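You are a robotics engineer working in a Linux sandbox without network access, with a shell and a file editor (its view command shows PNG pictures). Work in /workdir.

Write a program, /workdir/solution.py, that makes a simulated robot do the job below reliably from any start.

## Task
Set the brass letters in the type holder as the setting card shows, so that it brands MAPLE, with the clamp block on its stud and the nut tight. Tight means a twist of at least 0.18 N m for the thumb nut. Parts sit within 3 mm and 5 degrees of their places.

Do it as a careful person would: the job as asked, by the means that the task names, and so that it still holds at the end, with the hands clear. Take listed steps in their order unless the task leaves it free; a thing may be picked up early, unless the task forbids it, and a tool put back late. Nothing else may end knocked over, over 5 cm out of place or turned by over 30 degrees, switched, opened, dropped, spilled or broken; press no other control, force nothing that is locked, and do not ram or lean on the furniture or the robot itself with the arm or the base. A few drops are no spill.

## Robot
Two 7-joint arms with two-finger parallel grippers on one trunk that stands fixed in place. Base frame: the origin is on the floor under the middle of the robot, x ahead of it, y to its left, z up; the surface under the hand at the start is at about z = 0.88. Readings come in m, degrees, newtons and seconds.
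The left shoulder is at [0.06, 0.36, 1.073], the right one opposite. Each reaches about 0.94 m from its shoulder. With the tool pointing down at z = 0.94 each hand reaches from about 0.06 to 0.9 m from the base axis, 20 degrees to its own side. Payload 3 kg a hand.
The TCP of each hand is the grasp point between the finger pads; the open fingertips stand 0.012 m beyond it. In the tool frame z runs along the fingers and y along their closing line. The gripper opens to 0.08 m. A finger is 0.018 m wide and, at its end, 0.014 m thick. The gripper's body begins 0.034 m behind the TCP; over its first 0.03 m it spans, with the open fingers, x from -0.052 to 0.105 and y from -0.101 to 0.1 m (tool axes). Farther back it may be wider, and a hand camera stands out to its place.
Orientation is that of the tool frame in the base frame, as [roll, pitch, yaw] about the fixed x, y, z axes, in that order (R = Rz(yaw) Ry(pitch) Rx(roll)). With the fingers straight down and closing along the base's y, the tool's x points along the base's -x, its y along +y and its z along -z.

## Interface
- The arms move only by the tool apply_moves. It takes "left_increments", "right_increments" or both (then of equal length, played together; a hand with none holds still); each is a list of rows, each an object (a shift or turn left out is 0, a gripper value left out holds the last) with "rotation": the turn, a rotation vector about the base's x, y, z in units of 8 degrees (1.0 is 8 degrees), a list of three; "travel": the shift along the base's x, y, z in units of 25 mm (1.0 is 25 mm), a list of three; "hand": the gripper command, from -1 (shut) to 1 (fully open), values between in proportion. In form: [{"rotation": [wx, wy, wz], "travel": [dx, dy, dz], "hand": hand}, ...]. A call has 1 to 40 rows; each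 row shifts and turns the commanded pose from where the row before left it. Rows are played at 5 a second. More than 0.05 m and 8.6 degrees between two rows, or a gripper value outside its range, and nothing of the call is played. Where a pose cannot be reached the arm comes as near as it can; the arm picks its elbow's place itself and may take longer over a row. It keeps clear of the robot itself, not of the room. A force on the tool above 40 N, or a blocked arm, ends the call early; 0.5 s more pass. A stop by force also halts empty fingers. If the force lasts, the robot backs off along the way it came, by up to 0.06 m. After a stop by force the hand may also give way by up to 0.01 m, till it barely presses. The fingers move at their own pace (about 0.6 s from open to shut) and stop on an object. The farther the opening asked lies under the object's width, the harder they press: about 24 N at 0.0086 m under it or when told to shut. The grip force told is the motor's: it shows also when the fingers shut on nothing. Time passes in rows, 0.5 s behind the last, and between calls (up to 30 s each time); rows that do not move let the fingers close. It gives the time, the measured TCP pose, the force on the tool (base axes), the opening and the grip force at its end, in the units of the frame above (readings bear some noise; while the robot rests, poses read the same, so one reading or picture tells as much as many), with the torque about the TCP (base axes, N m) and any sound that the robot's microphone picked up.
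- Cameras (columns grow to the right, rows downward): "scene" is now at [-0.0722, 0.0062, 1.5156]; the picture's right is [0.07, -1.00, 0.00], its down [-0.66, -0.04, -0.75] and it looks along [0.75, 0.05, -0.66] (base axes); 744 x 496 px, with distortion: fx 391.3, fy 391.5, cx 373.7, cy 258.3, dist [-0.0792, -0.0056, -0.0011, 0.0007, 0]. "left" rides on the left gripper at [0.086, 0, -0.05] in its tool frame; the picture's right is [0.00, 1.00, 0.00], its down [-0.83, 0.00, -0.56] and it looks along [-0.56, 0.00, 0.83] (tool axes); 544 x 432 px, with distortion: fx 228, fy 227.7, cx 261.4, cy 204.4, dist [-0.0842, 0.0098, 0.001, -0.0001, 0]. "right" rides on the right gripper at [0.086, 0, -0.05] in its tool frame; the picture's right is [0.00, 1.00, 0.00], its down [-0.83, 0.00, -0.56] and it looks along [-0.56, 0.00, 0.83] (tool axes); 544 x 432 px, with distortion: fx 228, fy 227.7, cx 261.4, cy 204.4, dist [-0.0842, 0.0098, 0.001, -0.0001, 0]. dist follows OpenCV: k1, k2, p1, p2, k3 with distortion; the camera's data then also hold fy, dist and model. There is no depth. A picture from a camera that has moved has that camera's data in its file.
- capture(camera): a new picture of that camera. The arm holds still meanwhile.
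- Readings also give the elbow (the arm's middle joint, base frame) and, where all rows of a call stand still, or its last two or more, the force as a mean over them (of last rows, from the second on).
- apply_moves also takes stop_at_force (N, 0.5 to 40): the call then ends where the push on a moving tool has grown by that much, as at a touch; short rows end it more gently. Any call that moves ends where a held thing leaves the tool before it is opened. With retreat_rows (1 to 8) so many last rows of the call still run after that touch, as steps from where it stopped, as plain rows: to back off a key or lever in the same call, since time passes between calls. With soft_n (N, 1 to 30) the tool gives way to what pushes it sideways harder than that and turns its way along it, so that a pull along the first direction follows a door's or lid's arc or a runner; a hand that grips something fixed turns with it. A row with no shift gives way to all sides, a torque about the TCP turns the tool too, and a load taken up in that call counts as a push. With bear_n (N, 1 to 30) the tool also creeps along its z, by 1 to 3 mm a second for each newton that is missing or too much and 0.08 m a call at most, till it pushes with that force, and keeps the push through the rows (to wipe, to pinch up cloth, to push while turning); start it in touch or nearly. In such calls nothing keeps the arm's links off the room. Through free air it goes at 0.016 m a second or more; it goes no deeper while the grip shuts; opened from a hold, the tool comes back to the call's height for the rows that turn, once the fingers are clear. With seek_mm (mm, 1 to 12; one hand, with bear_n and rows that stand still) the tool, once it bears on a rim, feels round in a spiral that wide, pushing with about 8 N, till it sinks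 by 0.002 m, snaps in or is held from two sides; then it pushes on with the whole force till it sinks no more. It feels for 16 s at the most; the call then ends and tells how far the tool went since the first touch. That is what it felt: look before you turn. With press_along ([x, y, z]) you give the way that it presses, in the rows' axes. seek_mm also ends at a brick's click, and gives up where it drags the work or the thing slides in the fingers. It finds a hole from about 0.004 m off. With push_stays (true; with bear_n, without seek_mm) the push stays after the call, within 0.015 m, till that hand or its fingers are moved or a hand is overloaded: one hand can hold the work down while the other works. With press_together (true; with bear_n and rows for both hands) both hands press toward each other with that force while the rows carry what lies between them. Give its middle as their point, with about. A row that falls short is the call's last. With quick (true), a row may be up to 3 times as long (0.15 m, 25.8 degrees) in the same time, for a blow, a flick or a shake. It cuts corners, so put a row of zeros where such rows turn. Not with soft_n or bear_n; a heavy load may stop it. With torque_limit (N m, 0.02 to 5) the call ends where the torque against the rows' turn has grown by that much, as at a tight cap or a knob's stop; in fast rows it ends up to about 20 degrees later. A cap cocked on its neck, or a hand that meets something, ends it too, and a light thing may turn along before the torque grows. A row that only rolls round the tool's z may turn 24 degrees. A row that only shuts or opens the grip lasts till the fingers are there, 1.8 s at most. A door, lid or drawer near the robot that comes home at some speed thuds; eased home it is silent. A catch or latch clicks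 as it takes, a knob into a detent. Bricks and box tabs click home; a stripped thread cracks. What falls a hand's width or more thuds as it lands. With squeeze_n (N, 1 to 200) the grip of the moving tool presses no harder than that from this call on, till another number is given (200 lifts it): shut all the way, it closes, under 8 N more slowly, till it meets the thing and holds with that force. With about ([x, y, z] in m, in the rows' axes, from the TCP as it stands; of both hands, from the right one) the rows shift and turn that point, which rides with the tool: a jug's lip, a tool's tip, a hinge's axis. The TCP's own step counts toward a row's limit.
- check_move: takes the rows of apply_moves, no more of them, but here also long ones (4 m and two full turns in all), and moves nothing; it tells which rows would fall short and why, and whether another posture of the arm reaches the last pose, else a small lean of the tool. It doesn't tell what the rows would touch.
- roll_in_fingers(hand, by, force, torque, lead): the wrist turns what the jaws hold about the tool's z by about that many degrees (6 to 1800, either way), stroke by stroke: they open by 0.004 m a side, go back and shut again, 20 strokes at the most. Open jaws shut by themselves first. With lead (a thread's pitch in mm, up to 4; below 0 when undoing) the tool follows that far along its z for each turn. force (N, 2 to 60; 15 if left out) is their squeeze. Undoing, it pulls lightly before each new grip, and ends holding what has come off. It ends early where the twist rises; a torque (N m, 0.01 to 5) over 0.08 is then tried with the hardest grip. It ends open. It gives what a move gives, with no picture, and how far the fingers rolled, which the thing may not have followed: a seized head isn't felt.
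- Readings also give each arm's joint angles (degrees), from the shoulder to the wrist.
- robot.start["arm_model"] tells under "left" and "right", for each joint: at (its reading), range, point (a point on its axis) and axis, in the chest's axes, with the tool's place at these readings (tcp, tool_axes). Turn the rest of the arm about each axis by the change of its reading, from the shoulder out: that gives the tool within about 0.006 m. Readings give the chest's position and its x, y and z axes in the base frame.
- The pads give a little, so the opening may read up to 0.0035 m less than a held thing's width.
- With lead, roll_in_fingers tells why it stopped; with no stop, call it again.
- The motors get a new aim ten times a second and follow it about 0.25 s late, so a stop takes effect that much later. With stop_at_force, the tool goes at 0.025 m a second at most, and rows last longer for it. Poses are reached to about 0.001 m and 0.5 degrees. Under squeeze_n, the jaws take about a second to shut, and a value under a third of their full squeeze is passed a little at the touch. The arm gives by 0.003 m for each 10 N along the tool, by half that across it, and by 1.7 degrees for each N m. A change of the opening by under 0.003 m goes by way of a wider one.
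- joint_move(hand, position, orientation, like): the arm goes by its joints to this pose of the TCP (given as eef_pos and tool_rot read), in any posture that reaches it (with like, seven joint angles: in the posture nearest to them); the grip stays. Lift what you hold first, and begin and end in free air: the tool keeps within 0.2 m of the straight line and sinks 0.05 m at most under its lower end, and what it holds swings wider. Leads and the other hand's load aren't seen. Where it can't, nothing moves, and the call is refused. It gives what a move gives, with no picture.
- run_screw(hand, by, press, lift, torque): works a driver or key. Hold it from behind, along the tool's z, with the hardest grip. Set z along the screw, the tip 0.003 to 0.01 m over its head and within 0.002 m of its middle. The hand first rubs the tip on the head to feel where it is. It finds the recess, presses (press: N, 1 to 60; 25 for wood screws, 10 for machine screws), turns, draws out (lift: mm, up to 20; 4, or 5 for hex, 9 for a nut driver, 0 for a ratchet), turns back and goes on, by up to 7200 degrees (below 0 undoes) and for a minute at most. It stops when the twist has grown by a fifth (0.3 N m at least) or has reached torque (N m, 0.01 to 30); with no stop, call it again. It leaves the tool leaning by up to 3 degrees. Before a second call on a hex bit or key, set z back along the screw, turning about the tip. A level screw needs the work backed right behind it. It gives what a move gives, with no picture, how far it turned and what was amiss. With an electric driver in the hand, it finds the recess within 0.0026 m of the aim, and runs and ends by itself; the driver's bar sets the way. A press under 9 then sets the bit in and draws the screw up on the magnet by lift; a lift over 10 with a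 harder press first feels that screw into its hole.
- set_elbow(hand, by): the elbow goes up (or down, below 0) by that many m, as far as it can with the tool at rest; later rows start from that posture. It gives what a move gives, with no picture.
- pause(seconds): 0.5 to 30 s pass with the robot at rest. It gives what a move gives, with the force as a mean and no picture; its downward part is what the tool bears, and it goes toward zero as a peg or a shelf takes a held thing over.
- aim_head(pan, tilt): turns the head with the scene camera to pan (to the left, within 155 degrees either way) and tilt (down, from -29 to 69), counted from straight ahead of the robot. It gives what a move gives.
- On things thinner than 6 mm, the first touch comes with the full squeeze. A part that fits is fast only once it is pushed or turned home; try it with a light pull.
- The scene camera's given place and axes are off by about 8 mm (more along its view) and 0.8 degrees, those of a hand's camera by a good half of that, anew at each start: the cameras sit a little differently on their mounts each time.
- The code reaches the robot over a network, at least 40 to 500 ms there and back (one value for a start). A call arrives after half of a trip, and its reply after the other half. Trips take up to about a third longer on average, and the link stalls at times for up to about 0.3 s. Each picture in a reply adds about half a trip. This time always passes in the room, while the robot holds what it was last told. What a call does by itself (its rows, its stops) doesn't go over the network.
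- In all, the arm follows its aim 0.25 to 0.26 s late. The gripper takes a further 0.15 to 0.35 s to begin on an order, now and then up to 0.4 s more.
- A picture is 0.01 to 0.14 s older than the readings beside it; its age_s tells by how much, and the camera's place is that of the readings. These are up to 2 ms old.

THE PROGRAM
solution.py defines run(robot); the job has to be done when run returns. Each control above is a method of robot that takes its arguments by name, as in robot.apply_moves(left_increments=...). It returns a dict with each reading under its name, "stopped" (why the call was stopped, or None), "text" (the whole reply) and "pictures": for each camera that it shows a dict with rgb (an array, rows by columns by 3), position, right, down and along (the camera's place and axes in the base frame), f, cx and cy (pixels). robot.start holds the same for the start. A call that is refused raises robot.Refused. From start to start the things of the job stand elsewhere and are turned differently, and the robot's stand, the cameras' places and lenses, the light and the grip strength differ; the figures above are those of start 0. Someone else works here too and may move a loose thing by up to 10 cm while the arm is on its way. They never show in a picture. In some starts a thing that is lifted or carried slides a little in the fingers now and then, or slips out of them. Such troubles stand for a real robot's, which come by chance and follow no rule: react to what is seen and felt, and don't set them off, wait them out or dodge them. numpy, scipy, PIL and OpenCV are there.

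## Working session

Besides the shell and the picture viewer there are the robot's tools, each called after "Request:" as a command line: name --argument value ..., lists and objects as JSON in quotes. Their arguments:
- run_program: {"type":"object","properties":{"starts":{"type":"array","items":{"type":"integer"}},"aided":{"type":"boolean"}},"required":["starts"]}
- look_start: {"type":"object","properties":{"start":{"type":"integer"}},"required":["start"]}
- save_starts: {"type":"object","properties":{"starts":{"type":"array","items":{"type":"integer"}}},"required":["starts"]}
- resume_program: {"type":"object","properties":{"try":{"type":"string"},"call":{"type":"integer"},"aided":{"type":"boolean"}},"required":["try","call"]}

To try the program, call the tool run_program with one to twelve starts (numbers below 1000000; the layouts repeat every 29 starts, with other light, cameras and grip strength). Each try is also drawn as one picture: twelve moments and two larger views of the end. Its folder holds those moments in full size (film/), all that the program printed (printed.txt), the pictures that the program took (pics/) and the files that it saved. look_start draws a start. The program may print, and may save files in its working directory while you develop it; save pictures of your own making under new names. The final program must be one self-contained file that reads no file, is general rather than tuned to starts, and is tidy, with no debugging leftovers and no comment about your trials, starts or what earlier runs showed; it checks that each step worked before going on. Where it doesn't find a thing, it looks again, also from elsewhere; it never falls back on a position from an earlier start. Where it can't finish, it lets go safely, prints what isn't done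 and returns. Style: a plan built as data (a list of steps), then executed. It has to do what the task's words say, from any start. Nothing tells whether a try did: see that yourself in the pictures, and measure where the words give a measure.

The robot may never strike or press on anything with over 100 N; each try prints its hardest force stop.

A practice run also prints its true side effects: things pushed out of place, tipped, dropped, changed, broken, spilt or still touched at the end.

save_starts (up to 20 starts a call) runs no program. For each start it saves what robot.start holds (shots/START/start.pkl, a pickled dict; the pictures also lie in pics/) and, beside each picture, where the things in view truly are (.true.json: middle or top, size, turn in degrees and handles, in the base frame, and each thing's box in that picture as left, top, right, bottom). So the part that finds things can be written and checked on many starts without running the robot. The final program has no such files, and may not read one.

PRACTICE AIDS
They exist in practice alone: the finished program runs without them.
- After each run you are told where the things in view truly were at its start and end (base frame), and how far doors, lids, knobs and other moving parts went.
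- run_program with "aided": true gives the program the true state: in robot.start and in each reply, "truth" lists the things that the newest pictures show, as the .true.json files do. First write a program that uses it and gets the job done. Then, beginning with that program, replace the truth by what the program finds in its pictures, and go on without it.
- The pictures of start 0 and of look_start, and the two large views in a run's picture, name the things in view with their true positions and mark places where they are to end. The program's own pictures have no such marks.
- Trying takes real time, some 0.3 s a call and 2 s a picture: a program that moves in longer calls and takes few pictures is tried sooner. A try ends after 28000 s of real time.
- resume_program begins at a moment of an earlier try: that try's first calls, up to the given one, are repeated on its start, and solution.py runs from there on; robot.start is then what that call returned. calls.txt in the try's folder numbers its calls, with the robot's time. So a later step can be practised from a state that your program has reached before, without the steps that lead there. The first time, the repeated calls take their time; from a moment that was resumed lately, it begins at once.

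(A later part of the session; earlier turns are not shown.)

```bash
cd /workdir; sed -n 420,830p solution.py
```

```text
def face_points(letter, step=.0005):
    rows, columns = glyph(letter.name, step).shape
    return letter.to_base(lattice(up(BODY + RELIEF / 2), 0, columns // 2 * step, rows // 2 * step, step))


def likeness(letter, view):
    """How well the picture shows this letter's face at its pose, from -1 to 1."""
    seen, model = view.sample(view.cues["light"], face_points(letter)), glyph(letter.name, .0005)
    shown = np.isfinite(seen)
    if shown.mean() < .7:
        return 0.
    seen, model = seen[shown] - seen[shown].mean(), model[shown] - model[shown].mean()
    return float(seen @ model / (np.linalg.norm(seen) * np.linalg.norm(model) + 1e-9))


def fit_face(letter, view, vary=Thing.shifted, steps=(.001, .001, 4)):
    letter = vary(letter, *climb(lambda c: likeness(vary(letter, *c), view), np.array(steps)))
    brass = view.sample(view.cues["brass"], face_points(letter))[glyph(letter.name, .0005) > .9]
    score = likeness(letter, view) * min(1., 2 * float(np.nan_to_num(brass, nan=.5).mean()))
    return replace(letter, score=score, sight=view.sight(letter.middle))


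def read_faces(view, foot, radius, names=tuple(WIDTH)):
    """The standing letters that fit best within a radius of this foot."""
    step, tries = .0008, {}
    for yaw in range(0, 360, 10):
        points = lattice(foot + up(BODY + RELIEF / 2), yaw, radius + .011, radius + .011, step)
        seen = np.nan_to_num(view.sample(view.cues["light"], points), nan=.8)
        for name in names:
            model = glyph(name, step)
            _, score, _, (column, row) = cv2.minMaxLoc(cv2.matchTemplate(seen, model, cv2.TM_CCOEFF_NORMED))
            if name not in tries or score > tries[name].score:
                at = points[row + model.shape[0] // 2, column + model.shape[1] // 2]
                tries[name] = Thing(name, np.r_[at[:2], foot[2]], wrap(yaw), score=score)
    best = sorted(tries.values(), key=lambda t: -t.score)[:3]
    return [fit_face(letter, view) for letter in best if letter.score > max(.6, best[0].score - .12)]


def stands_out(letter, view, brass):
    """Whether the brass ends where this letter's body ends, as far as that is to be seen."""
    steps = contrast(letter, [view], [brass], 3)
    return np.nansum(steps) >= .3 * np.isfinite(steps).sum()


def resized(block, dx, dy, dyaw, *growth):
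    size = np.array(block.size) + np.r_[growth, np.zeros(3 - len(growth))]
    return replace(block.shifted(dx, dy, dyaw), size=tuple(np.clip(size, .014, .028)))


def fit_block(foot, views, without):
    """The brass box of about a letter's size that fits the pictures best near this foot."""
    rough = [fit_outline(Thing("block", foot, yaw, (.022, .021, .020)), views, without, (5,))
             for yaw in (0, 30, 60)]
    steps = (.0006, .0006, 3, .001, .001) + (.001,) * (len(views) > 1)
    return fit_outline(max(rough, key=lambda t: t.score), views, without, (4, 2), resized, steps)


def engraving(block, views):
    """The share of black strokes on the side at a block's x; None where no view shows that side."""
    x, y, z = block.size
    side = block.to_base([[(x / 2 + .001, across, high) for across in np.linspace(.003 - y / 2, y / 2 - .003, 15)]
                          for high in np.linspace(.003, z - .003, 15)])

    def frontal(view):
        line = view.origin - block.middle
        return line @ block.axes[:, 0] / np.linalg.norm(line)

    view = max(views, key=frontal)
    ink = view.sample(view.cues["ink"], side)
    return float(ink.mean()) if frontal(view) > .33 and np.isfinite(ink).all() else None


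def turned_to_face(block, views):
    """The block with its x pointing to the side to be turned up, where the views tell which: the side
    that bears its face or, if it stands on its face, a narrow one."""
    x, y, z = block.size
    ways = [replace(block, yaw=wrap(block.yaw + 90 * k), size=(y, x, z) if k % 2 else (x, y, z), face=True)
            for k in range(4)]
    ways = [(engraving(way, views), way) for way in ways if way.size[0] > max(x, y) - .0035]
    seen = [(share, way) for share, way in ways if share is not None and share > .18]
    unseen = [way for share, way in ways if share is None]
    if seen or len(unseen) == 1 and z < BODY - .001:
        way = max(seen, key=lambda pair: pair[0])[1] if seen else unseen[0]
        return replace(way, size=(BODY, *way.size[1:]))
    return max((way for _, way in ways), key=lambda way: way.size[0]) if z > BODY - .001 else block


def brass_spots(view, without):
    """The middles of the letter-sized brass patches in a view, the richest in colour first."""
    points = lattice(np.r_[view.origin[:2], TABLE + .018], 0, .3, .3, .002)
    brass, rich = (cv2.GaussianBlur(np.nan_to_num(view.sample(view.cue(name, without), points)), (0, 0), 3.5)
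                   for name in ("brass", "rich"))
    level = brass + .3 * rich
    peaks = np.argwhere((level == cv2.dilate(level, disc(4))) & (brass > .4) & (rich > .08))
    return [points[r, c] for r, c in sorted(peaks, key=lambda peak: -rich[tuple(peak)])]


def hole_depth(part, view):
    """How much darker than its rim the hole of the clamp block or the nut is, from 0 to 1."""
    hole = np.array([CLAMP_HOLE if part.name == "clamp" else 0, 0, part.size[2]])
    ring = np.array([heading(angle) for angle in range(0, 360, 20)])
    rings = part.to_base(hole + ring * np.array([.0012, .0024, .0044, .006])[:, None, None])
    light = np.nan_to_num(view.sample(view.cues["light"], rings), nan=1)
    return float(1 - light[:2].mean() / light[2:].mean())


def fit_part(part, view, without=()):
    """The clamp block or the nut fitted to the picture; the score counts its outline and its hole."""
    part = fit_outline(part, [view], without, (5, 2))
    if part.name == "nut":
        part = part.shifted(*climb(lambda c: hole_depth(part.shifted(*c), view), np.array([.002, .002])))
    else:
        part = max((part, part.shifted(0, 0, 180)), key=lambda t: hole_depth(t, view))
    return replace(part, yaw=wrap(part.yaw), score=min(part.score, 2 * hole_depth(part, view)))


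def refit(thing, view, without=()):
    """A letter, the clamp block or the nut fitted anew near its pose; None if it is not there."""
    if thing.name in WIDTH:
        fit = fit_face(thing, view)
        if fit.score < LETTER_SURE:
            fit = max([fit] + read_faces(view, thing.foot, .012, [thing.name]), key=lambda t: t.score)
        return fit if fit.score > LETTER_SURE else None
    fit = fit_part(thing, view, without)
    return fit if fit.score > .6 * PART_SURE else None


@lru_cache(None)
def wireframe(name):
    """Points on a part's edges, from its middle; the edges' directions; and the normals of the faces at them."""
    half, axes = np.array(SIZE[name]) / 2, np.eye(3)
    if name == "nut":
        rings = ((.0125, half[2], 1, 1), (.0125, COLLAR[1] - half[2], -1, 1), (COLLAR[0], -half[2], -1, 0),
                 (.0028, half[2], 1, 0), (.0028, -half[2], -1, 0))
        rows = [(heading(angle) * radius + up(z), heading(angle + 90), heading(angle) * rim, up(side))
                for radius, z, side, rim in rings for angle in range(0, 360, 20 if radius > .005 else 60)]
    else:
        rows = [((a * share + b * m + c * n) * half, a, b * m, c * n)
                for a, b, c in (np.roll(axes, k, 0) for k in range(3))
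                for m, n, share in product((-1, 1), (-1, 1), (-.8, -.3, .3, .8))]
    return np.array(rows).transpose(1, 0, 2)


def tint(name, view):
    """Where a picture has the colours of a part, seen from any side."""
    cues = ("brass", "ink") if name in WIDTH else ("steel", "dull") if name == "clamp" else ("iron", "ink")
    return sum(view.cues[cue] for cue in cues).clip(0, 1)


def edge_match(name, middles, turns, views, slopes, relief):
    """For many poses of a part, how well the pictures show its edges and its colour, from 0 to 1."""
    offsets, along, *normals = wireframe(name)[:, None] @ turns.as_matrix().transpose(0, 2, 1)
    points = middles[:, None] + offsets
    bare = relief.top(points, .002) < points[..., 2] + .002
    logs, counts = [], []
    for view, slope in zip(views, slopes):
        lines, pixels = view.origin - points, view.project(points)
        way = view.project(points + .001 * along) - pixels
        way /= np.linalg.norm(way, axis=-1, keepdims=True) + 1e-9
        right, down = np.split(read(slope, pixels), 2, -1)
        across, lengthwise = (np.linalg.norm(right * x + down * y, axis=-1)
                              for x, y in ((way[..., 1:], -way[..., :1]), (way[..., :1], way[..., 1:])))
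        shown = bare & np.isfinite(across) & (np.maximum(*((lines * normal).sum(-1) for normal in normals)) > 0)
        inner = middles[:, None] + .6 * offsets[:, ::3] + up(.002)
        colour = np.nan_to_num(view.sample(tint(name, view), inner), nan=.8).mean(1)
        counts.append(shown.sum(1) + 1e-3)
        logs.append(np.log(np.where(shown, np.clip(across - lengthwise, 0, 1), 0).sum(1) / counts[-1] * colour + .05))
    return np.exp(np.average(logs, 0, counts)) * np.minimum(1, np.sum(counts, 0) / (18 * len(views)))


def find_tumbled(name, views, centre, relief):
    """The middle, the turn and the score of the best pose of a part that lies anyhow near a point.
    Many random poses that rest on the relief are scored, and the best ones varied ever more finely."""
    random = np.random.default_rng(0)

    def resting(points, turns):
        clouds = points[:, None] + .88 * wireframe(name)[0] @ turns.as_matrix().transpose(0, 2, 1)
        return points + np.outer(relief.rise(clouds, 0) + .0012, up(1))

    spots = lattice(centre, 0, .075, .075, .002).reshape(-1, 3)
    spots[:, 2] = relief.top(spots) + min(SIZE[name]) / 2
    shares = np.nan_to_num(mosaic(views, [tint(name, view) for view in views], spots[None])[0]) ** 4 + 1e-9
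    count, batch = 48000, 4000
    leans = random.uniform(0, 90, count) * random.integers(0, 2, count)
    turns = (Rotation.from_euler("yz", np.c_[leans, random.uniform(0, 360, count)], degrees=True)
             * Rotation.create_group("O")[random.integers(0, 24, count)])
    middles = resting(random.choice(spots, count, p=shares / shares.sum()), turns)
    for blur, keep, spread in ((2.5, 400, .002), (2, 200, .0015), (1.5, 100, .001),
                               (1, 50, .0007), (1, 50, .0004), (1, 1, 0)):
        slopes = [view.slopes(blur) * blur / .06 for view in views]
        scores = np.concatenate([edge_match(name, middles[k:k + batch], turns[k:k + batch], views, slopes, relief)
                                 for k in range(0, len(middles), batch)])
        scores -= 50 * np.maximum(0, abs(middles - resting(middles, turns))[:, 2] - .002)
        best = np.repeat(np.argsort(-scores)[:keep], batch // keep)
        middles = middles[best] + random.normal(0, spread, (batch, 3))
        turns = Rotation.from_rotvec(random.normal(0, 60 * spread, (batch, 3))) * turns[best]
    return middles[0], turns[0].as_matrix(), scores.max()


def boxed(name, middle, axes):
    """The stray for a part in any pose: the level box round it, whose y is the best line for the fingers.
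    It has a face where the clamp block stands on edge or the nut's top does not look upward."""
    top = axes[:, 2]
    if name == "nut":
        yaw = bearing(top)
    else:
        yaw = bearing(axes[:, np.argmin(abs(axes[2]) - 2.5 * np.array(SIZE[name]))]) - 90
    box = Thing("stray", middle, yaw, (0, 0, 0), face=dict(nut=top[2], clamp=abs(top[2])).get(name, 1) < .4)
    points = wireframe(name)[0] if name == "nut" else Thing(name, np.zeros(3), 0).body() - up(SIZE[name][2] / 2)
    points = box.to_own(middle + points @ axes.T)
    low, high = points.min(0), points.max(0)
    return replace(box, foot=box.to_base([*(low + high)[:2] / 2, low[2]]), size=tuple(high - low))


def camera_error(views):
    """The shift and turn of a hand's camera that make its views of the bench top's grain agree."""
    sift, marks = cv2.SIFT_create(contrastThreshold=.008), []
    for view in views:
        middle = view.through(view.origin + view.axes @ [0, -.2, 1], TABLE)
        points = lattice(middle, 0, .24, .24, .0008)
        level = view.sample(view.cues["light"], points)
        shown = cv2.erode(np.uint8(np.isfinite(level)), disc(6))
        found, looks = sift.detectAndCompute(np.uint8(np.clip(np.nan_to_num(level, nan=1) * 180, 0, 255)), shown)
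        if len(found) > 10:
            at = points[0, 0] + np.array([(*mark.pt, 0) for mark in found]) * .0008
            marks.append((view, at, view.rays(view.project(at)), looks))
    pairs = []
    for (view_a, at_a, rays_a, looks_a), (view_b, at_b, rays_b, looks_b) in combinations(marks, 2):
        same = np.array([(m.queryIdx, m.trainIdx) for m, n in cv2.BFMatcher().knnMatch(looks_a, looks_b, k=2)
                         if m.distance < .7 * n.distance and span(at_a[m.queryIdx], at_b[m.trainIdx]) < .035])
        if len(same) > 5:
            pairs.append((view_a, rays_a[same[:, 0]], view_b, rays_b[same[:, 1]]))
    if len(pairs) < 4:
        raise Mishap("the hand's camera finds too little of the bench top again")

    def gaps(error):
        twist = Rotation.from_rotvec(error[3:]).as_matrix()

        def hit(view, rays):
            origin, lines = view.origin + view.axes @ error[:3], rays @ (view.axes @ twist).T
            return origin[:2] + lines[:, :2] * (TABLE - origin[2]) / lines[:, 2:]
        return np.concatenate([(hit(*pair[:2]) - hit(*pair[2:])).ravel() for pair in pairs]) * 1000

    error = np.zeros(6)
    for scale in (2, .7, .3):
        error = least_squares(gaps, error, loss="cauchy", f_scale=scale, x_scale=1e-3).x
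    if np.median(abs(gaps(error))) > 1 or np.linalg.norm(error[:3]) > .045:
        raise Mishap("the views of the hand's camera do not agree")
    return error


# ---------------------------------------------------------------- what is known of the bench

MARGINS = (.008, .005, .003, .0015, .0005)      # grades of sideways clearance
CLOSE = .2                                      # the sight of a close look


class Relief:
    """The heights of things over the bench top, on a millimetre grid."""
    HALF = 520

    def __init__(self, centre, things):
        self.corner = centre[:2] - self.HALF * .001
        self.heights = np.zeros((2 * self.HALF, 2 * self.HALF), np.float32)
        self.grown = {0: self.heights}
        for solid in sorted(solids_of(things), key=lambda s: s[:, 2].max()):
            ring = cv2.convexHull(np.int32((solid[:, :2] - self.corner) * 16000))
            cv2.fillConvexPoly(self.heights, ring, float(solid[:, 2].max() - TABLE), shift=4)

    def cells(self, points):
        cell = np.clip(np.rint((points[..., :2] - self.corner) * 1000).astype(int), 0, 2 * self.HALF - 1)
        return cell[..., 1], cell[..., 0]

    def top(self, points, margin=0.):
        """The highest level within a margin of each point."""
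        radius = int(margin * 1000)
        if radius not in self.grown:
            self.grown[radius] = cv2.dilate(self.heights, disc(radius))
        return TABLE + self.grown[radius][self.cells(points)]

    def rise(self, points, margin):
        """How far a cloud of points (the last axis but one) has to rise to be clear."""
        return (self.top(points, margin) - points[..., 2]).max(-1)

    def clearance(self, points):
        """The widest of the margins that a cloud of points keeps; 0 where it touches something."""
        best = np.zeros(points.shape[:-2])
        for margin in MARGINS[::-1]:
            best = np.where(self.rise(points, margin) < -.0012, margin, best)
        return best


class Bench:
    """The holder, the things that are to be left alone, and the loose parts as last seen."""

    def __init__(self, holder):
        self.holder = holder
        self.fixtures = []
        self.loose = []
        self.seated = []            # the names of the parts in the holder
        self.bare = np.zeros((1, 1), np.float32)
        self.ground = np.zeros((1, 1, 3))

    def place(self, name, short=0.):
        """A part as it sits in the holder, at its place or that far short of it."""
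        foot = self.holder.to_base([HOME[name] + short, 0, RAIL if name == "nut" else FLOOR])
        return Thing(name, foot, self.holder.yaw)

    def standing(self):
        return [self.holder] + self.fixtures + [self.place(name) for name in self.seated]

    def relief(self, *but, wary=True, more=()):
        """All but some loose parts.  Wary, it takes the back of the bench to be full of other work."""
        things = self.standing() + [t for t in self.loose if all(span(t.foot, b.foot) > .008 for b in but)]
        board = next((t for t in self.fixtures if t.name == "board"), self.holder.shifted(0, .115))
        back = [Thing("back", board.to_base([0, start + .2, 0]), board.yaw, (1., .4, height))
                for start, height in ((.075, .012), (.22, .1))]
        return Relief(self.holder.foot, things + back * wary + list(more))

    def named(self, name):
        return next((thing for thing in self.loose if thing.name == name), None)

    def forget(self, thing):
        self.loose = [t for t in self.loose
                      if span(t.foot, thing.foot) > .008 and (t.name != thing.name or t.name == "block")]

    def at_home(self, thing, slack):
        """Whether a part is at its place in the holder."""
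        x, y, _ = self.holder.to_own(thing.foot)
        return max(abs(x - HOME[thing.name]), abs(y)) < slack and abs(wrap(thing.yaw - self.holder.yaw)) < 5

    def brass(self, but=None):
        """The solids that look like brass in a picture."""
        things = [t for t in self.standing()[1:] + self.loose
                  if t is not but and (t.name == "card" or t.name in WIDTH)]
        return [self.holder.to_base(corners(CHANNEL))] + solids_of(things)

    def grey(self):
        """The solids that could pass for the clamp block or the nut."""
        return solids_of(t for t in self.standing() if t.name != "board")

    def follow_holder(self, view, ends):
        """Fit the holder anew, lengthwise too if the view shows its ends; tells whether it is there."""
        fit = self.holder
        if ends:
            bases = [fit_outline(replace(fit, name="base").shifted(x, 0), [view]) for x in (0, -.01, .01, -.02, .02)]
            fit = replace(max(bases, key=lambda t: t.score), name="holder")
        fit = fit_outline(fit, [view], solids_of([*map(self.place, self.seated), *self.loose]),
                          vary=lambda holder, dy, dyaw: holder.shifted(0, dy, dyaw), steps=(.0006, .4))
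        if fit.score > .45:
            self.holder = fit
        return fit.score > .45

    def map_fixtures(self, views):
        """Find the large things round the holder; tells whether all are found."""
        found = [find_fixture(name, views, self.holder) for name in ("board", "card", "vice", "scale")]
        self.fixtures = [thing for thing in found if thing]
        self.ground = lattice(self.holder.foot, self.holder.yaw, .4, .3, .002)
        self.bare = np.zeros(self.ground.shape[:2], np.float32)
        return all(found)

    def feet(self, view, point, height, relief):
        """Where a thing can stand if the view shows this point of it, that high over its foot."""
        feet = []
        for level in TABLE + np.array([0, SIZE["board"][2], BASE]):
            foot = view.through(point, level + height) - up(height)
            if (abs(relief.top(lattice(foot, 0, .006, .006, .006)) - level) < .001).any():
                feet.append(foot)
        return feet

    def spot(self, view):
        """The loose parts that a view shows."""
        relief = Relief(self.holder.foot, self.standing())
        known = [self.holder.to_base(corners(CHANNEL))] + solids_of(
            t for t in self.standing()[1:] if t.name != "board")

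        def rests(thing):
            under = relief.top(lattice(thing.foot, thing.yaw, .005, .005, .005))
            return max(abs(under[1, 1] - thing.foot[2]), under.max() - thing.foot[2]) < .001

        def best(tries, least):
            return max((t for t in tries if t.score > least and rests(t)), key=lambda t: t.score, default=None)

        found, brass = [], view.cue("brass", known)
        for point in brass_spots(view, known):
            if all(span(point, thing.middle) > .015 for thing in found):
                letter = best((letter for foot in self.feet(view, point, .018, relief)
                               for letter in read_faces(view, foot, .009)
                               if stands_out(letter, view, brass)), LETTER_SURE)
                found += [letter] if letter else []
        known += solids_of(found)
        for point in brass_spots(view, known):
            if all(span(point, thing.middle) > .015 for thing in found):
                block = best((fit_block(foot, [view], known) for foot in self.feet(view, point, .012, relief)),
                             BLOCK_SURE)
                found += [block] if block and view.shows(block) else []
        for name in ("clamp", "nut"):
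            if name not in self.seated:
                height = SIZE[name][2]
                part = best((fit_part(replace(rough, foot=foot), view, self.grey())
                             for rough in patches(name, [view], view.origin, .3, 3, self.grey())
                             for foot in self.feet(view, rough.foot + up(height), height, relief)), PART_SURE)
                found += [part] if part and view.shows(part) else []
        return [thing for thing in found if thing.name not in self.seated and thing.sight < .55]

    def gone(self, thing, view):
        """Whether the view shows the place of a loose part, and nothing of its colour there."""
        top = lattice(thing.foot + up(thing.size[2]), thing.yaw, .009, .009, .0015)
        cover = [solid for t in self.standing()[1:] if t.name != "board" for solid in t.solids()]
        colour = view.sample(view.cue(CUE[thing.name], cover), top)
```

```bash
cd /workdir; sed -n 830,1230p solution.py
```

```text
        colour = view.sample(view.cue(CUE[thing.name], cover), top)
        return view.sight(thing.middle) < .55 and np.isfinite(colour).all() and colour.mean() < .25

    def update(self, view):
        """Take in what a view shows; a poorer sight of an unmoved part does not replace a better one."""
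        def newer(new, old):
            if (new.name == "block") != (old.name == "block"):
                return old.name == "block" or new.sight < min(CLOSE, old.sight + .02)
            return new.sight < max(old.sight, CLOSE) or span(new.foot, old.foot) > .02 * new.sight

        self.loose = [thing for thing in self.loose if not self.gone(thing, view)]
        for new in self.spot(view):
            rivals = [old for old in self.loose
                      if span(old.foot, new.foot) < .014 or old.name == new.name != "block"]
            if all(newer(new, old) for old in rivals):
                self.loose = [thing for thing in self.loose if thing not in rivals] + [new]
        self.bare = np.fmax(self.bare, view.sample(view.cues["bare"], self.ground))

    def inside(self, points):
        """How far points lie within the ring of the things that stand on the bench, and so from its edges."""
        footprints = np.vstack([t.to_base(t.body()) for t in [self.holder] + self.fixtures])
        ring = cv2.convexHull(np.float32(footprints[:, :2]))
        return np.array([cv2.pointPolygonTest(ring, tuple(point[:2]), True) for point in points])

    def hazard(self, points, relief):
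        """How bad it is to let a part fall over each of these points; 0 over the clear bench top."""
        under = relief.top(points, .008) - TABLE
        return np.maximum((under > .01) * (1 + 20 * under), 2 * ramp(self.inside(points), .01, -.03))

    def free_spots(self, relief):
        """Bare places among the things that stand on the bench and along the board, and the room round each."""
        free = (cv2.blur(self.bare, (3, 3)) > .4) & (relief.top(self.ground) < TABLE + .001)
        rooms = cv2.distanceTransform(np.uint8(free), cv2.DIST_L2, 5)[::6, ::6].ravel() * .002
        points = self.ground[::6, ::6].reshape(-1, 3)
        for board in (thing for thing in self.fixtures if thing.name == "board"):
            line = board.to_base([[x, 0, board.size[2]] for x in np.arange(-.132, .133, .012)])
            clear = [room * (relief.top(line, room) < line[:, 2] + .001) for room in (.026, .036)]
            points, rooms = np.vstack([points, line]), np.r_[rooms, np.max(clear, 0)]
        good = (rooms > .021) & (self.inside(points) > .008)
        return points[good], rooms[good]

# ---------------------------------------------------------------- the hand and the arm

HAND = [(-.023, .023, -.103, .103, -.064, -.032), (-.033, .033, -.103, .103, -.100, -.060),
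        (-.055, -.020, -.023, .023, -.100, -.046), (.067, .108, -.024, .024, -.090, -.039),
        (.020, .080, -.020, .020, -.110, -.070), (-.052, .052, -.052, .052, -.200, -.100)]
LENS = np.array([.086, 0, -.05])    # the hand's camera in the tool's frame
PAD, TIP = .0035, .012              # the middle of the pads and the fingertips, along the tool's z
WIDE, SQUEEZE = .08, 40
GIVE = .00015                       # of the arm, for each newton
UPPER_ARM, FOREARM = .327, .393
FLANGE, OFFSET = .207, .088         # the wrist lies so far behind the TCP, and so far off the tool's axis
CROOK = np.radians(12)              # of the forearm, against the line from the elbow to the wrist
SWINGS = np.radians([-30, -10, 10, 30, 50])[:, None]        # of the elbow, outward from straight up
HIGH = .2                           # over everything that stands at the front of the bench
AT_REST = [-25, -44, -12, 142, -9, 81, -33]                 # the joints of a parked arm with its elbow up


def finger_boxes(opening):
    return [(-half, half, *sorted((side * opening / 2, side * (opening / 2 + thick))), z0, z1)
            for side in (-1, 1) for half, thick, z0, z1 in
            ((.009, .0145, -.005, .012), (.010, .020, -.015, -.005), (.011, .027, -.034, -.015))]


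def finger_solids(opening):
    """What of the hand shows in its own camera, in the tool's frame."""
    palm = (-.020, .021, -.100, .100, -.050, -.034)
    return [corners(box) for box in finger_boxes(opening) + [palm]]


def skin(box, step):
    """Points all over the faces of a box."""
    low, high = np.array(box[0::2]), np.array(box[1::2])
    grid = np.array(list(product(*(np.linspace(a, b, 2 + int((b - a) / step)) for a, b in zip(low, high)))))
    return grid[(np.isclose(grid, low) | np.isclose(grid, high)).any(1)]


@lru_cache(None)
def hand_skin(opening, fingers=True):
    return np.vstack([skin(box, .012) for box in HAND] + [skin(box, .005) for box in finger_boxes(opening) * fingers])


@lru_cache(None)
def underside(radius):
    """Points on the lower half of a ball."""
    return radius * np.array([heading(angle) * heading(dip)[0] - up(heading(dip)[1])
                              for angle in range(0, 360, 30) for dip in (15, 45, 75)])


@dataclass
class Pose:
    """A pose of the tool with a level closing line.  At yaw 0 the fingers close along the base's y
    and the camera is on the robot's side; a tilt about the closing line lifts the camera."""
    point: np.ndarray
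    yaw: float
    tilt: float = 0.

    @property
    def axes(self):
        (c, s, _), (ct, st, _) = heading(self.yaw), heading(self.tilt)
        return np.array([[-c * ct, -s, -c * st], [-s * ct, c, -s * st], [st, 0, -ct]])

    def to_base(self, points):
        return points @ self.axes.T + self.point

    def to_own(self, points):
        return (points - self.point) @ self.axes

    def moved(self, shift):
        return replace(self, point=self.point + shift)

    def at_least(self, z):
        return self.moved(up(max(0., z - self.point[2])))

    def toward(self, other, share):
        return Pose(*(a + (b - a) * share for a, b in
                      ((self.point, other.point), (self.yaw, other.yaw), (self.tilt, other.tilt))))

    def carried(self, start, end):
        """This pose as it goes along with a thing that moves from one place to another."""
        return Pose(end.to_base(start.to_own(self.point)), self.yaw + wrap(end.yaw - start.yaw), self.tilt)


def viewpoint(point, yaw, ahead, height, tilt):
    """The pose that puts the hand's camera so high over the bench and that far short of a point,
    or farther where the tilt makes it look ahead."""
    ahead -= height * np.tan(np.radians(tilt))
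    pose = Pose(np.r_[point[:2], TABLE + height] - ahead * heading(yaw), yaw, tilt)
    return pose.moved(-pose.axes @ LENS)


def between(start, end, step, angle):
    """Even steps from one pose to another, the last pose included."""
    count = max(1, np.linalg.norm(end.point - start.point) / step,
                np.hypot(end.yaw - start.yaw, end.tilt - start.tilt) / angle)
    return [start.toward(end, share) for share in np.linspace(0, 1, int(np.ceil(count)) + 1)[1:]]


class Arm:
    """One arm.  `pose` is where its next move counts from, `origin` where its last one began, and `load`
    the grasp of what it holds."""

    def __init__(self, robot, side):
        self.robot, self.side, self.sign = robot, side, 1 if side == "left" else -1
        self.reply = robot.start
        self.shoulder = np.add(robot.start["chest position"], robot.start["arm_model"][side]["point"][1])
        view = View(robot.start["pictures"][side])
        self.lever = (view.origin - self.reading("eef_pos")) @ view.axes
        self.camera_error, self.other = np.zeros(6), None
        self.opening, self.load, self.parked, self.knocks = WIDE, None, False, 0
        self.take_measured()
        self.origin = self.pose.point

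    def reading(self, name):
        return np.array(self.reply[f"{self.side}_{name}"], float)

    @property
    def width(self):
        return float(self.reading("gripper_width"))

    def measured(self):
        point = self.reading("eef_pos")
        axes = Rotation.from_euler("xyz", self.reading("tool_rot"), degrees=True).as_matrix()
        wound = bearing(point - self.shoulder) + self.sign * self.reading("joint angles")[6]
        yaw = wound + wrap(bearing(axes[:, 1]) - 90 - wound)
        return Pose(point, yaw, np.degrees(np.arctan2(axes[2, 0], -axes[2, 2]))), axes

    def take_measured(self):
        """After a stop the robot counts on from where it is."""
        self.pose, self.axes = self.measured()

    # What the arm can reach.

    def wound(self, pose, period=360):
        """The same pose, with its yaw counted as near to the middle of the wrist's turn as the period allows."""
        middle = bearing(pose.point - self.shoulder) - self.sign * 45
        return replace(pose, yaw=middle + wrap(pose.yaw - middle, period))

    def strain(self, pose):
        """0 for an easy pose, 1 at the edge of the arm's reach or of the shoulder's or the wrist's turn."""
        along, outward = pose.axes[:, 2], bearing(pose.point - self.shoulder)
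        wrist = pose.point - FLANGE * along + OFFSET * unit(np.cross(heading(outward + 90), along)) - self.shoulder
        distance, across = np.linalg.norm(wrist), -self.sign * bearing(wrist)
        winding = abs(wrap(pose.yaw - outward + self.sign * 45))
        return max(0., (distance - .63) / .08, (.34 - distance) / .1, (across - 40) / 22, (winding - 125) / 32)

    def wrist_rise(self, pose, relief):
        """How far the wrist, its housing and the forearm have to rise to be clear, however the elbow is held."""
        along = pose.axes[:, 2]
        wrists = flanges = np.tile(pose.point - FLANGE * along, SWINGS.shape)
        for _ in range(3):
            reach = np.linalg.norm(wrists - self.shoulder, axis=1, keepdims=True)
            ahead = (wrists - self.shoulder) / reach
            left = unit(np.cross(up(1), ahead))
            elbows = np.cos(SWINGS) * np.cross(ahead, left) + self.sign * np.sin(SWINGS) * left
            cosines = (reach ** 2 + FOREARM ** 2 - UPPER_ARM ** 2) / (2 * FOREARM * reach)
            slopes = CROOK + np.arccos(np.minimum(1, cosines))
            forearms = np.cos(slopes) * ahead - np.sin(slopes) * elbows
            hinges = unit(np.cross(forearms, along))
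            wrists = flanges + OFFSET * np.cross(hinges, along)
        centres = np.vstack([flanges, wrists, wrists + .09 * hinges, wrists + .06 * hinges - .12 * forearms])
        return relief.rise((centres[:, None] + underside(.06)).reshape(-1, 3), .008)

    def rise(self, pose, relief, shape):
        """How far a pose has to rise for the hand, with that shape, and the arm to pass."""
        return max(relief.rise(pose.to_base(shape), .008) + .01, self.wrist_rise(pose, relief))

    def rows(self, poses, step, angle):
        rows, last, axes = [], self.pose, self.axes
        for goal in poses:
            for pose in between(last, goal, step, angle):
                turn = Rotation.from_matrix(pose.axes @ axes.T).as_rotvec(degrees=True)
                rows.append(dict(travel=((pose.point - last.point) / .025).tolist(), rotation=(turn / 8).tolist()))
                last, axes = pose, pose.axes
        return rows

    def reaches(self, poses):
        self.other.park()
        try:
            reply = self.robot.check_move(**{self.side + "_increments": self.rows(poses, .2, 45)})
        except self.robot.Refused:
            return False
        return "fall short" not in reply["text"]

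    # Moves.

    def play(self, rows, **options):
        """Play rows; tells why the robot stopped, if it did."""
        for first in range(0, len(rows), 40):
            self.reply = self.robot.apply_moves(**{self.side + "_increments": rows[first:first + 40]}, **options)
            text = self.reply["text"]
            troubles = [line for line in text.splitlines() if "out of reach" in line or "leant on" in line]
            if self.reply["stopped"] or troubles:
                self.take_measured()
                self.knocks += "passed its limit" in text or "was blocked" in text
                return self.reply["stopped"] or troubles[0]
        return None

    def attempt(self, poses, step, opening=None, **options):
        rows = self.rows(poses, step, 7.5) + [{}, {}]
        if opening is not None:
            self.opening, rows[0]["hand"] = opening, opening / WIDE * 2 - 1
        self.parked, self.origin = False, self.pose.point
        stopped = self.play(rows, **options)
        if not stopped:
            error = self.reading("eef_pos") - poses[-1].point
            self.pose = poses[-1].moved(error / 2)          # about half of such an error stays from move to move
            self.axes = self.pose.axes
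            if np.linalg.norm(error) > .012:
                self.take_measured()
                stopped = "it did not get where it was sent"
        if self.load and not self.load.fits(self.width):
            raise Mishap(f"the {self.load.thing.name} has left the fingers")
        return stopped

    def go(self, *poses, step=.03, opening=None):
        stopped = self.attempt(poses, step, opening)
        if stopped:
            raise (Unreached if "out of reach" in stopped else Mishap)(f"the {self.side} arm stopped: {stopped}")

    def feel(self, pose, force, step=.002):
        """Move slowly to a pose or to the first touch; tells how far from the pose that came."""
        touched = self.attempt([pose], step, stop_at_force=force)
        return float(np.linalg.norm(self.reading("eef_pos") - pose.point)) if touched else 0.

    def press(self, force, radius):
        """Press down; with a radius, feel round that far for the opening that the held part belongs in."""
        self.play([{}] * 8, bear_n=force, **dict(seek_mm=radius) if radius else {})
        self.take_measured()

    def ease(self):
        """Give way to what presses on the tool."""
        for _ in range(4):
            force = self.reading("contact_force")
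            if np.linalg.norm(force) < 2.5:
                break
            self.go(self.pose.moved(force * GIVE))

    def twist(self, angle, torque):
        """Turn the hand clockwise about the upright, or till it meets that torque; tells whether it did."""
        stopped = self.attempt([replace(self.pose, yaw=self.pose.yaw - angle)], .01, torque_limit=torque)
        if stopped and "torque" not in stopped:
            raise Mishap(f"the turning stopped: {stopped}")
        return bool(stopped)

    def centre(self, point):
        """Take out what the joints' friction leaves of a sideways error."""
        for _ in range(3):
            error = (point - self.reading("eef_pos")) * [1, 1, 0]
            if np.linalg.norm(error) < .0004:
                break
            self.go(self.pose.moved(.8 * error))

    def lift(self, height, step=.01):
        self.go(self.pose.moved(up(height)), step=step)

    def set_fingers(self, opening):
        self.opening = opening
        self.play([dict(hand=opening / WIDE * 2 - 1), {}, {}], squeeze_n=SQUEEZE)

    def shape(self, load=None, opening=None):
        """Points all over the hand and what it holds, in the tool's frame."""
        load = load or self.load
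        if load:
            return np.vstack([hand_skin(round(load.width, 3)), load.skin()])
        return hand_skin(round(max(self.opening, opening or 0), 3))

    def route(self, goal, aside, relief, shape, step):
        """The way to a pose that swings so far aside and goes no higher than the things on it call for."""
        line = goal.point - self.pose.point
        bends = [self.pose.moved(.15 * line + aside), goal.moved(aside - .15 * line)] * bool(aside.any())
        keys = [self.pose, *bends, goal]
        poses = [self.pose] + [pose for a, b in zip(keys, keys[1:]) for pose in between(a, b, .45 * step, 3.6)]
        needed = np.array([pose.point[2] + max(0., self.rise(pose, relief, shape)) for pose in poses])
        if self.parked:
            needed = np.maximum(needed, [TABLE + min(HIGH, span(pose.point, goal.point)) for pose in poses])
        apart = abs(np.arange(len(poses)) - np.arange(len(poses))[:, None])
        heights = (needed - .45 * step * np.maximum(apart - 2, 0)).max(1)
        poses = [pose.at_least(z) for pose, z in zip(poses, heights)]
        return poses[:-1:2] + [poses[-1], goal]

    def travel(self, goal, bench, opening=None, insist=True):
        """Go to a pose by an easy way; a part is carried over the clear bench top rather than over things.
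        Where no way is found to be within reach, the arm sets out only if it insists."""
        self.other.park()
        relief, shape, step = bench.relief(), self.shape(opening=opening), .02 if self.load else .03

        def cost(poses):
            points = np.array([pose.point for pose in [self.pose] + poses])
            weights = 1 + 3 * bench.hazard(points[1:], relief) * bool(self.load)
            strain = max(map(self.strain, poses))
            return np.linalg.norm(np.diff(points, axis=0), axis=1) @ weights + max(0., strain - .8)

        asides = [np.zeros(3)] + [size * heading(angle) for size in (.06, .13) for angle in range(0, 360, 45)]
        routes = [self.route(goal, asides[0], relief, shape, step)]
        if self.load or max(map(self.strain, routes[0])) > .8:
            routes += [self.route(goal, aside, relief, shape, step) for aside in asides[1:]]
        routes.sort(key=cost)
        way = next((poses for poses in routes[:5]
                    if self.reaches(poses[:-2:len(poses) // 12 + 1] + poses[-2:])), None)
        if not way and not insist:
            raise Unreached(f"the {self.side} arm finds no way")
        first, *rest = way or routes[0]
        if first.point[2] > self.pose.point[2] + .001:
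            self.go(first, step=.015)
        self.go(*rest, step=step * 1.3, opening=opening)

    def park(self):
        """Go to the side, and there bring the elbow up again if it has strayed."""
        if not self.parked:
            rest = Pose(np.array([.30, self.sign * .58, TABLE + .29]), 0.)
            with suppress(Unreached):                       # a stretched arm does not get quite so high
                self.go(self.pose.at_least(TABLE + HIGH))
            self.go(self.pose.toward(rest, .15).at_least(TABLE + HIGH), rest)
            self.parked = True
            if abs(self.reading("joint angles") - AT_REST).max() > 45:
                self.reply = self.robot.joint_move(hand=self.side, position=rest.point.tolist(),
                                                   orientation=[180, 0, 180], like=AT_REST)
                self.take_measured()

    def unwind(self):
        """Start afresh from the side if the shoulder has wound itself up."""
        if abs(self.reading("joint angles")[:3]).max() > 90:
            self.park()

    def snap(self, show_load=False):
        """A picture from the hand, with the camera's place put right."""
        picture = self.robot.capture(camera=self.side)["pictures"][self.side]
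        pose, _ = self.measured()
        hidden = finger_solids(self.width) + ([self.load.skin()] if self.load and not show_load else [])
        view = View(picture, [pose.to_base(solid) for solid in hidden])
        view.origin = pose.point + view.axes @ self.lever
        view.correct(self.camera_error)
        return view


# ---------------------------------------------------------------- choosing grasps and places

HOVER = .045                        # over a grasp, from where the camera sees the part
RUN_IN = .007                       # a letter is let into the channel so far short of its place
STROKE = 100                        # the nut is turned so far at a time, which keeps the fingers off the letters
FLIPS = {2: ((-25, 55), (-26, 46), (-15, 57)), 0: ((50, -28), (45, -27))}   # tilts to take and to set down a block


@dataclass(eq=False)
class Grasp:
    thing: Thing
    pose: Pose
    width: float
    opening: float
    cost: float = 0.

    def skin(self):
        """Points all over the part, in the tool's frame."""
        x, y, z = self.thing.size
        return self.pose.to_own(self.thing.to_base(skin((-x / 2, x / 2, -y / 2, y / 2, 0, z), .006)))

    def fits(self, width):
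        return abs(width - self.width) < (.003 if self.thing.name in HOME else .007)

    def centred(self, point):
```

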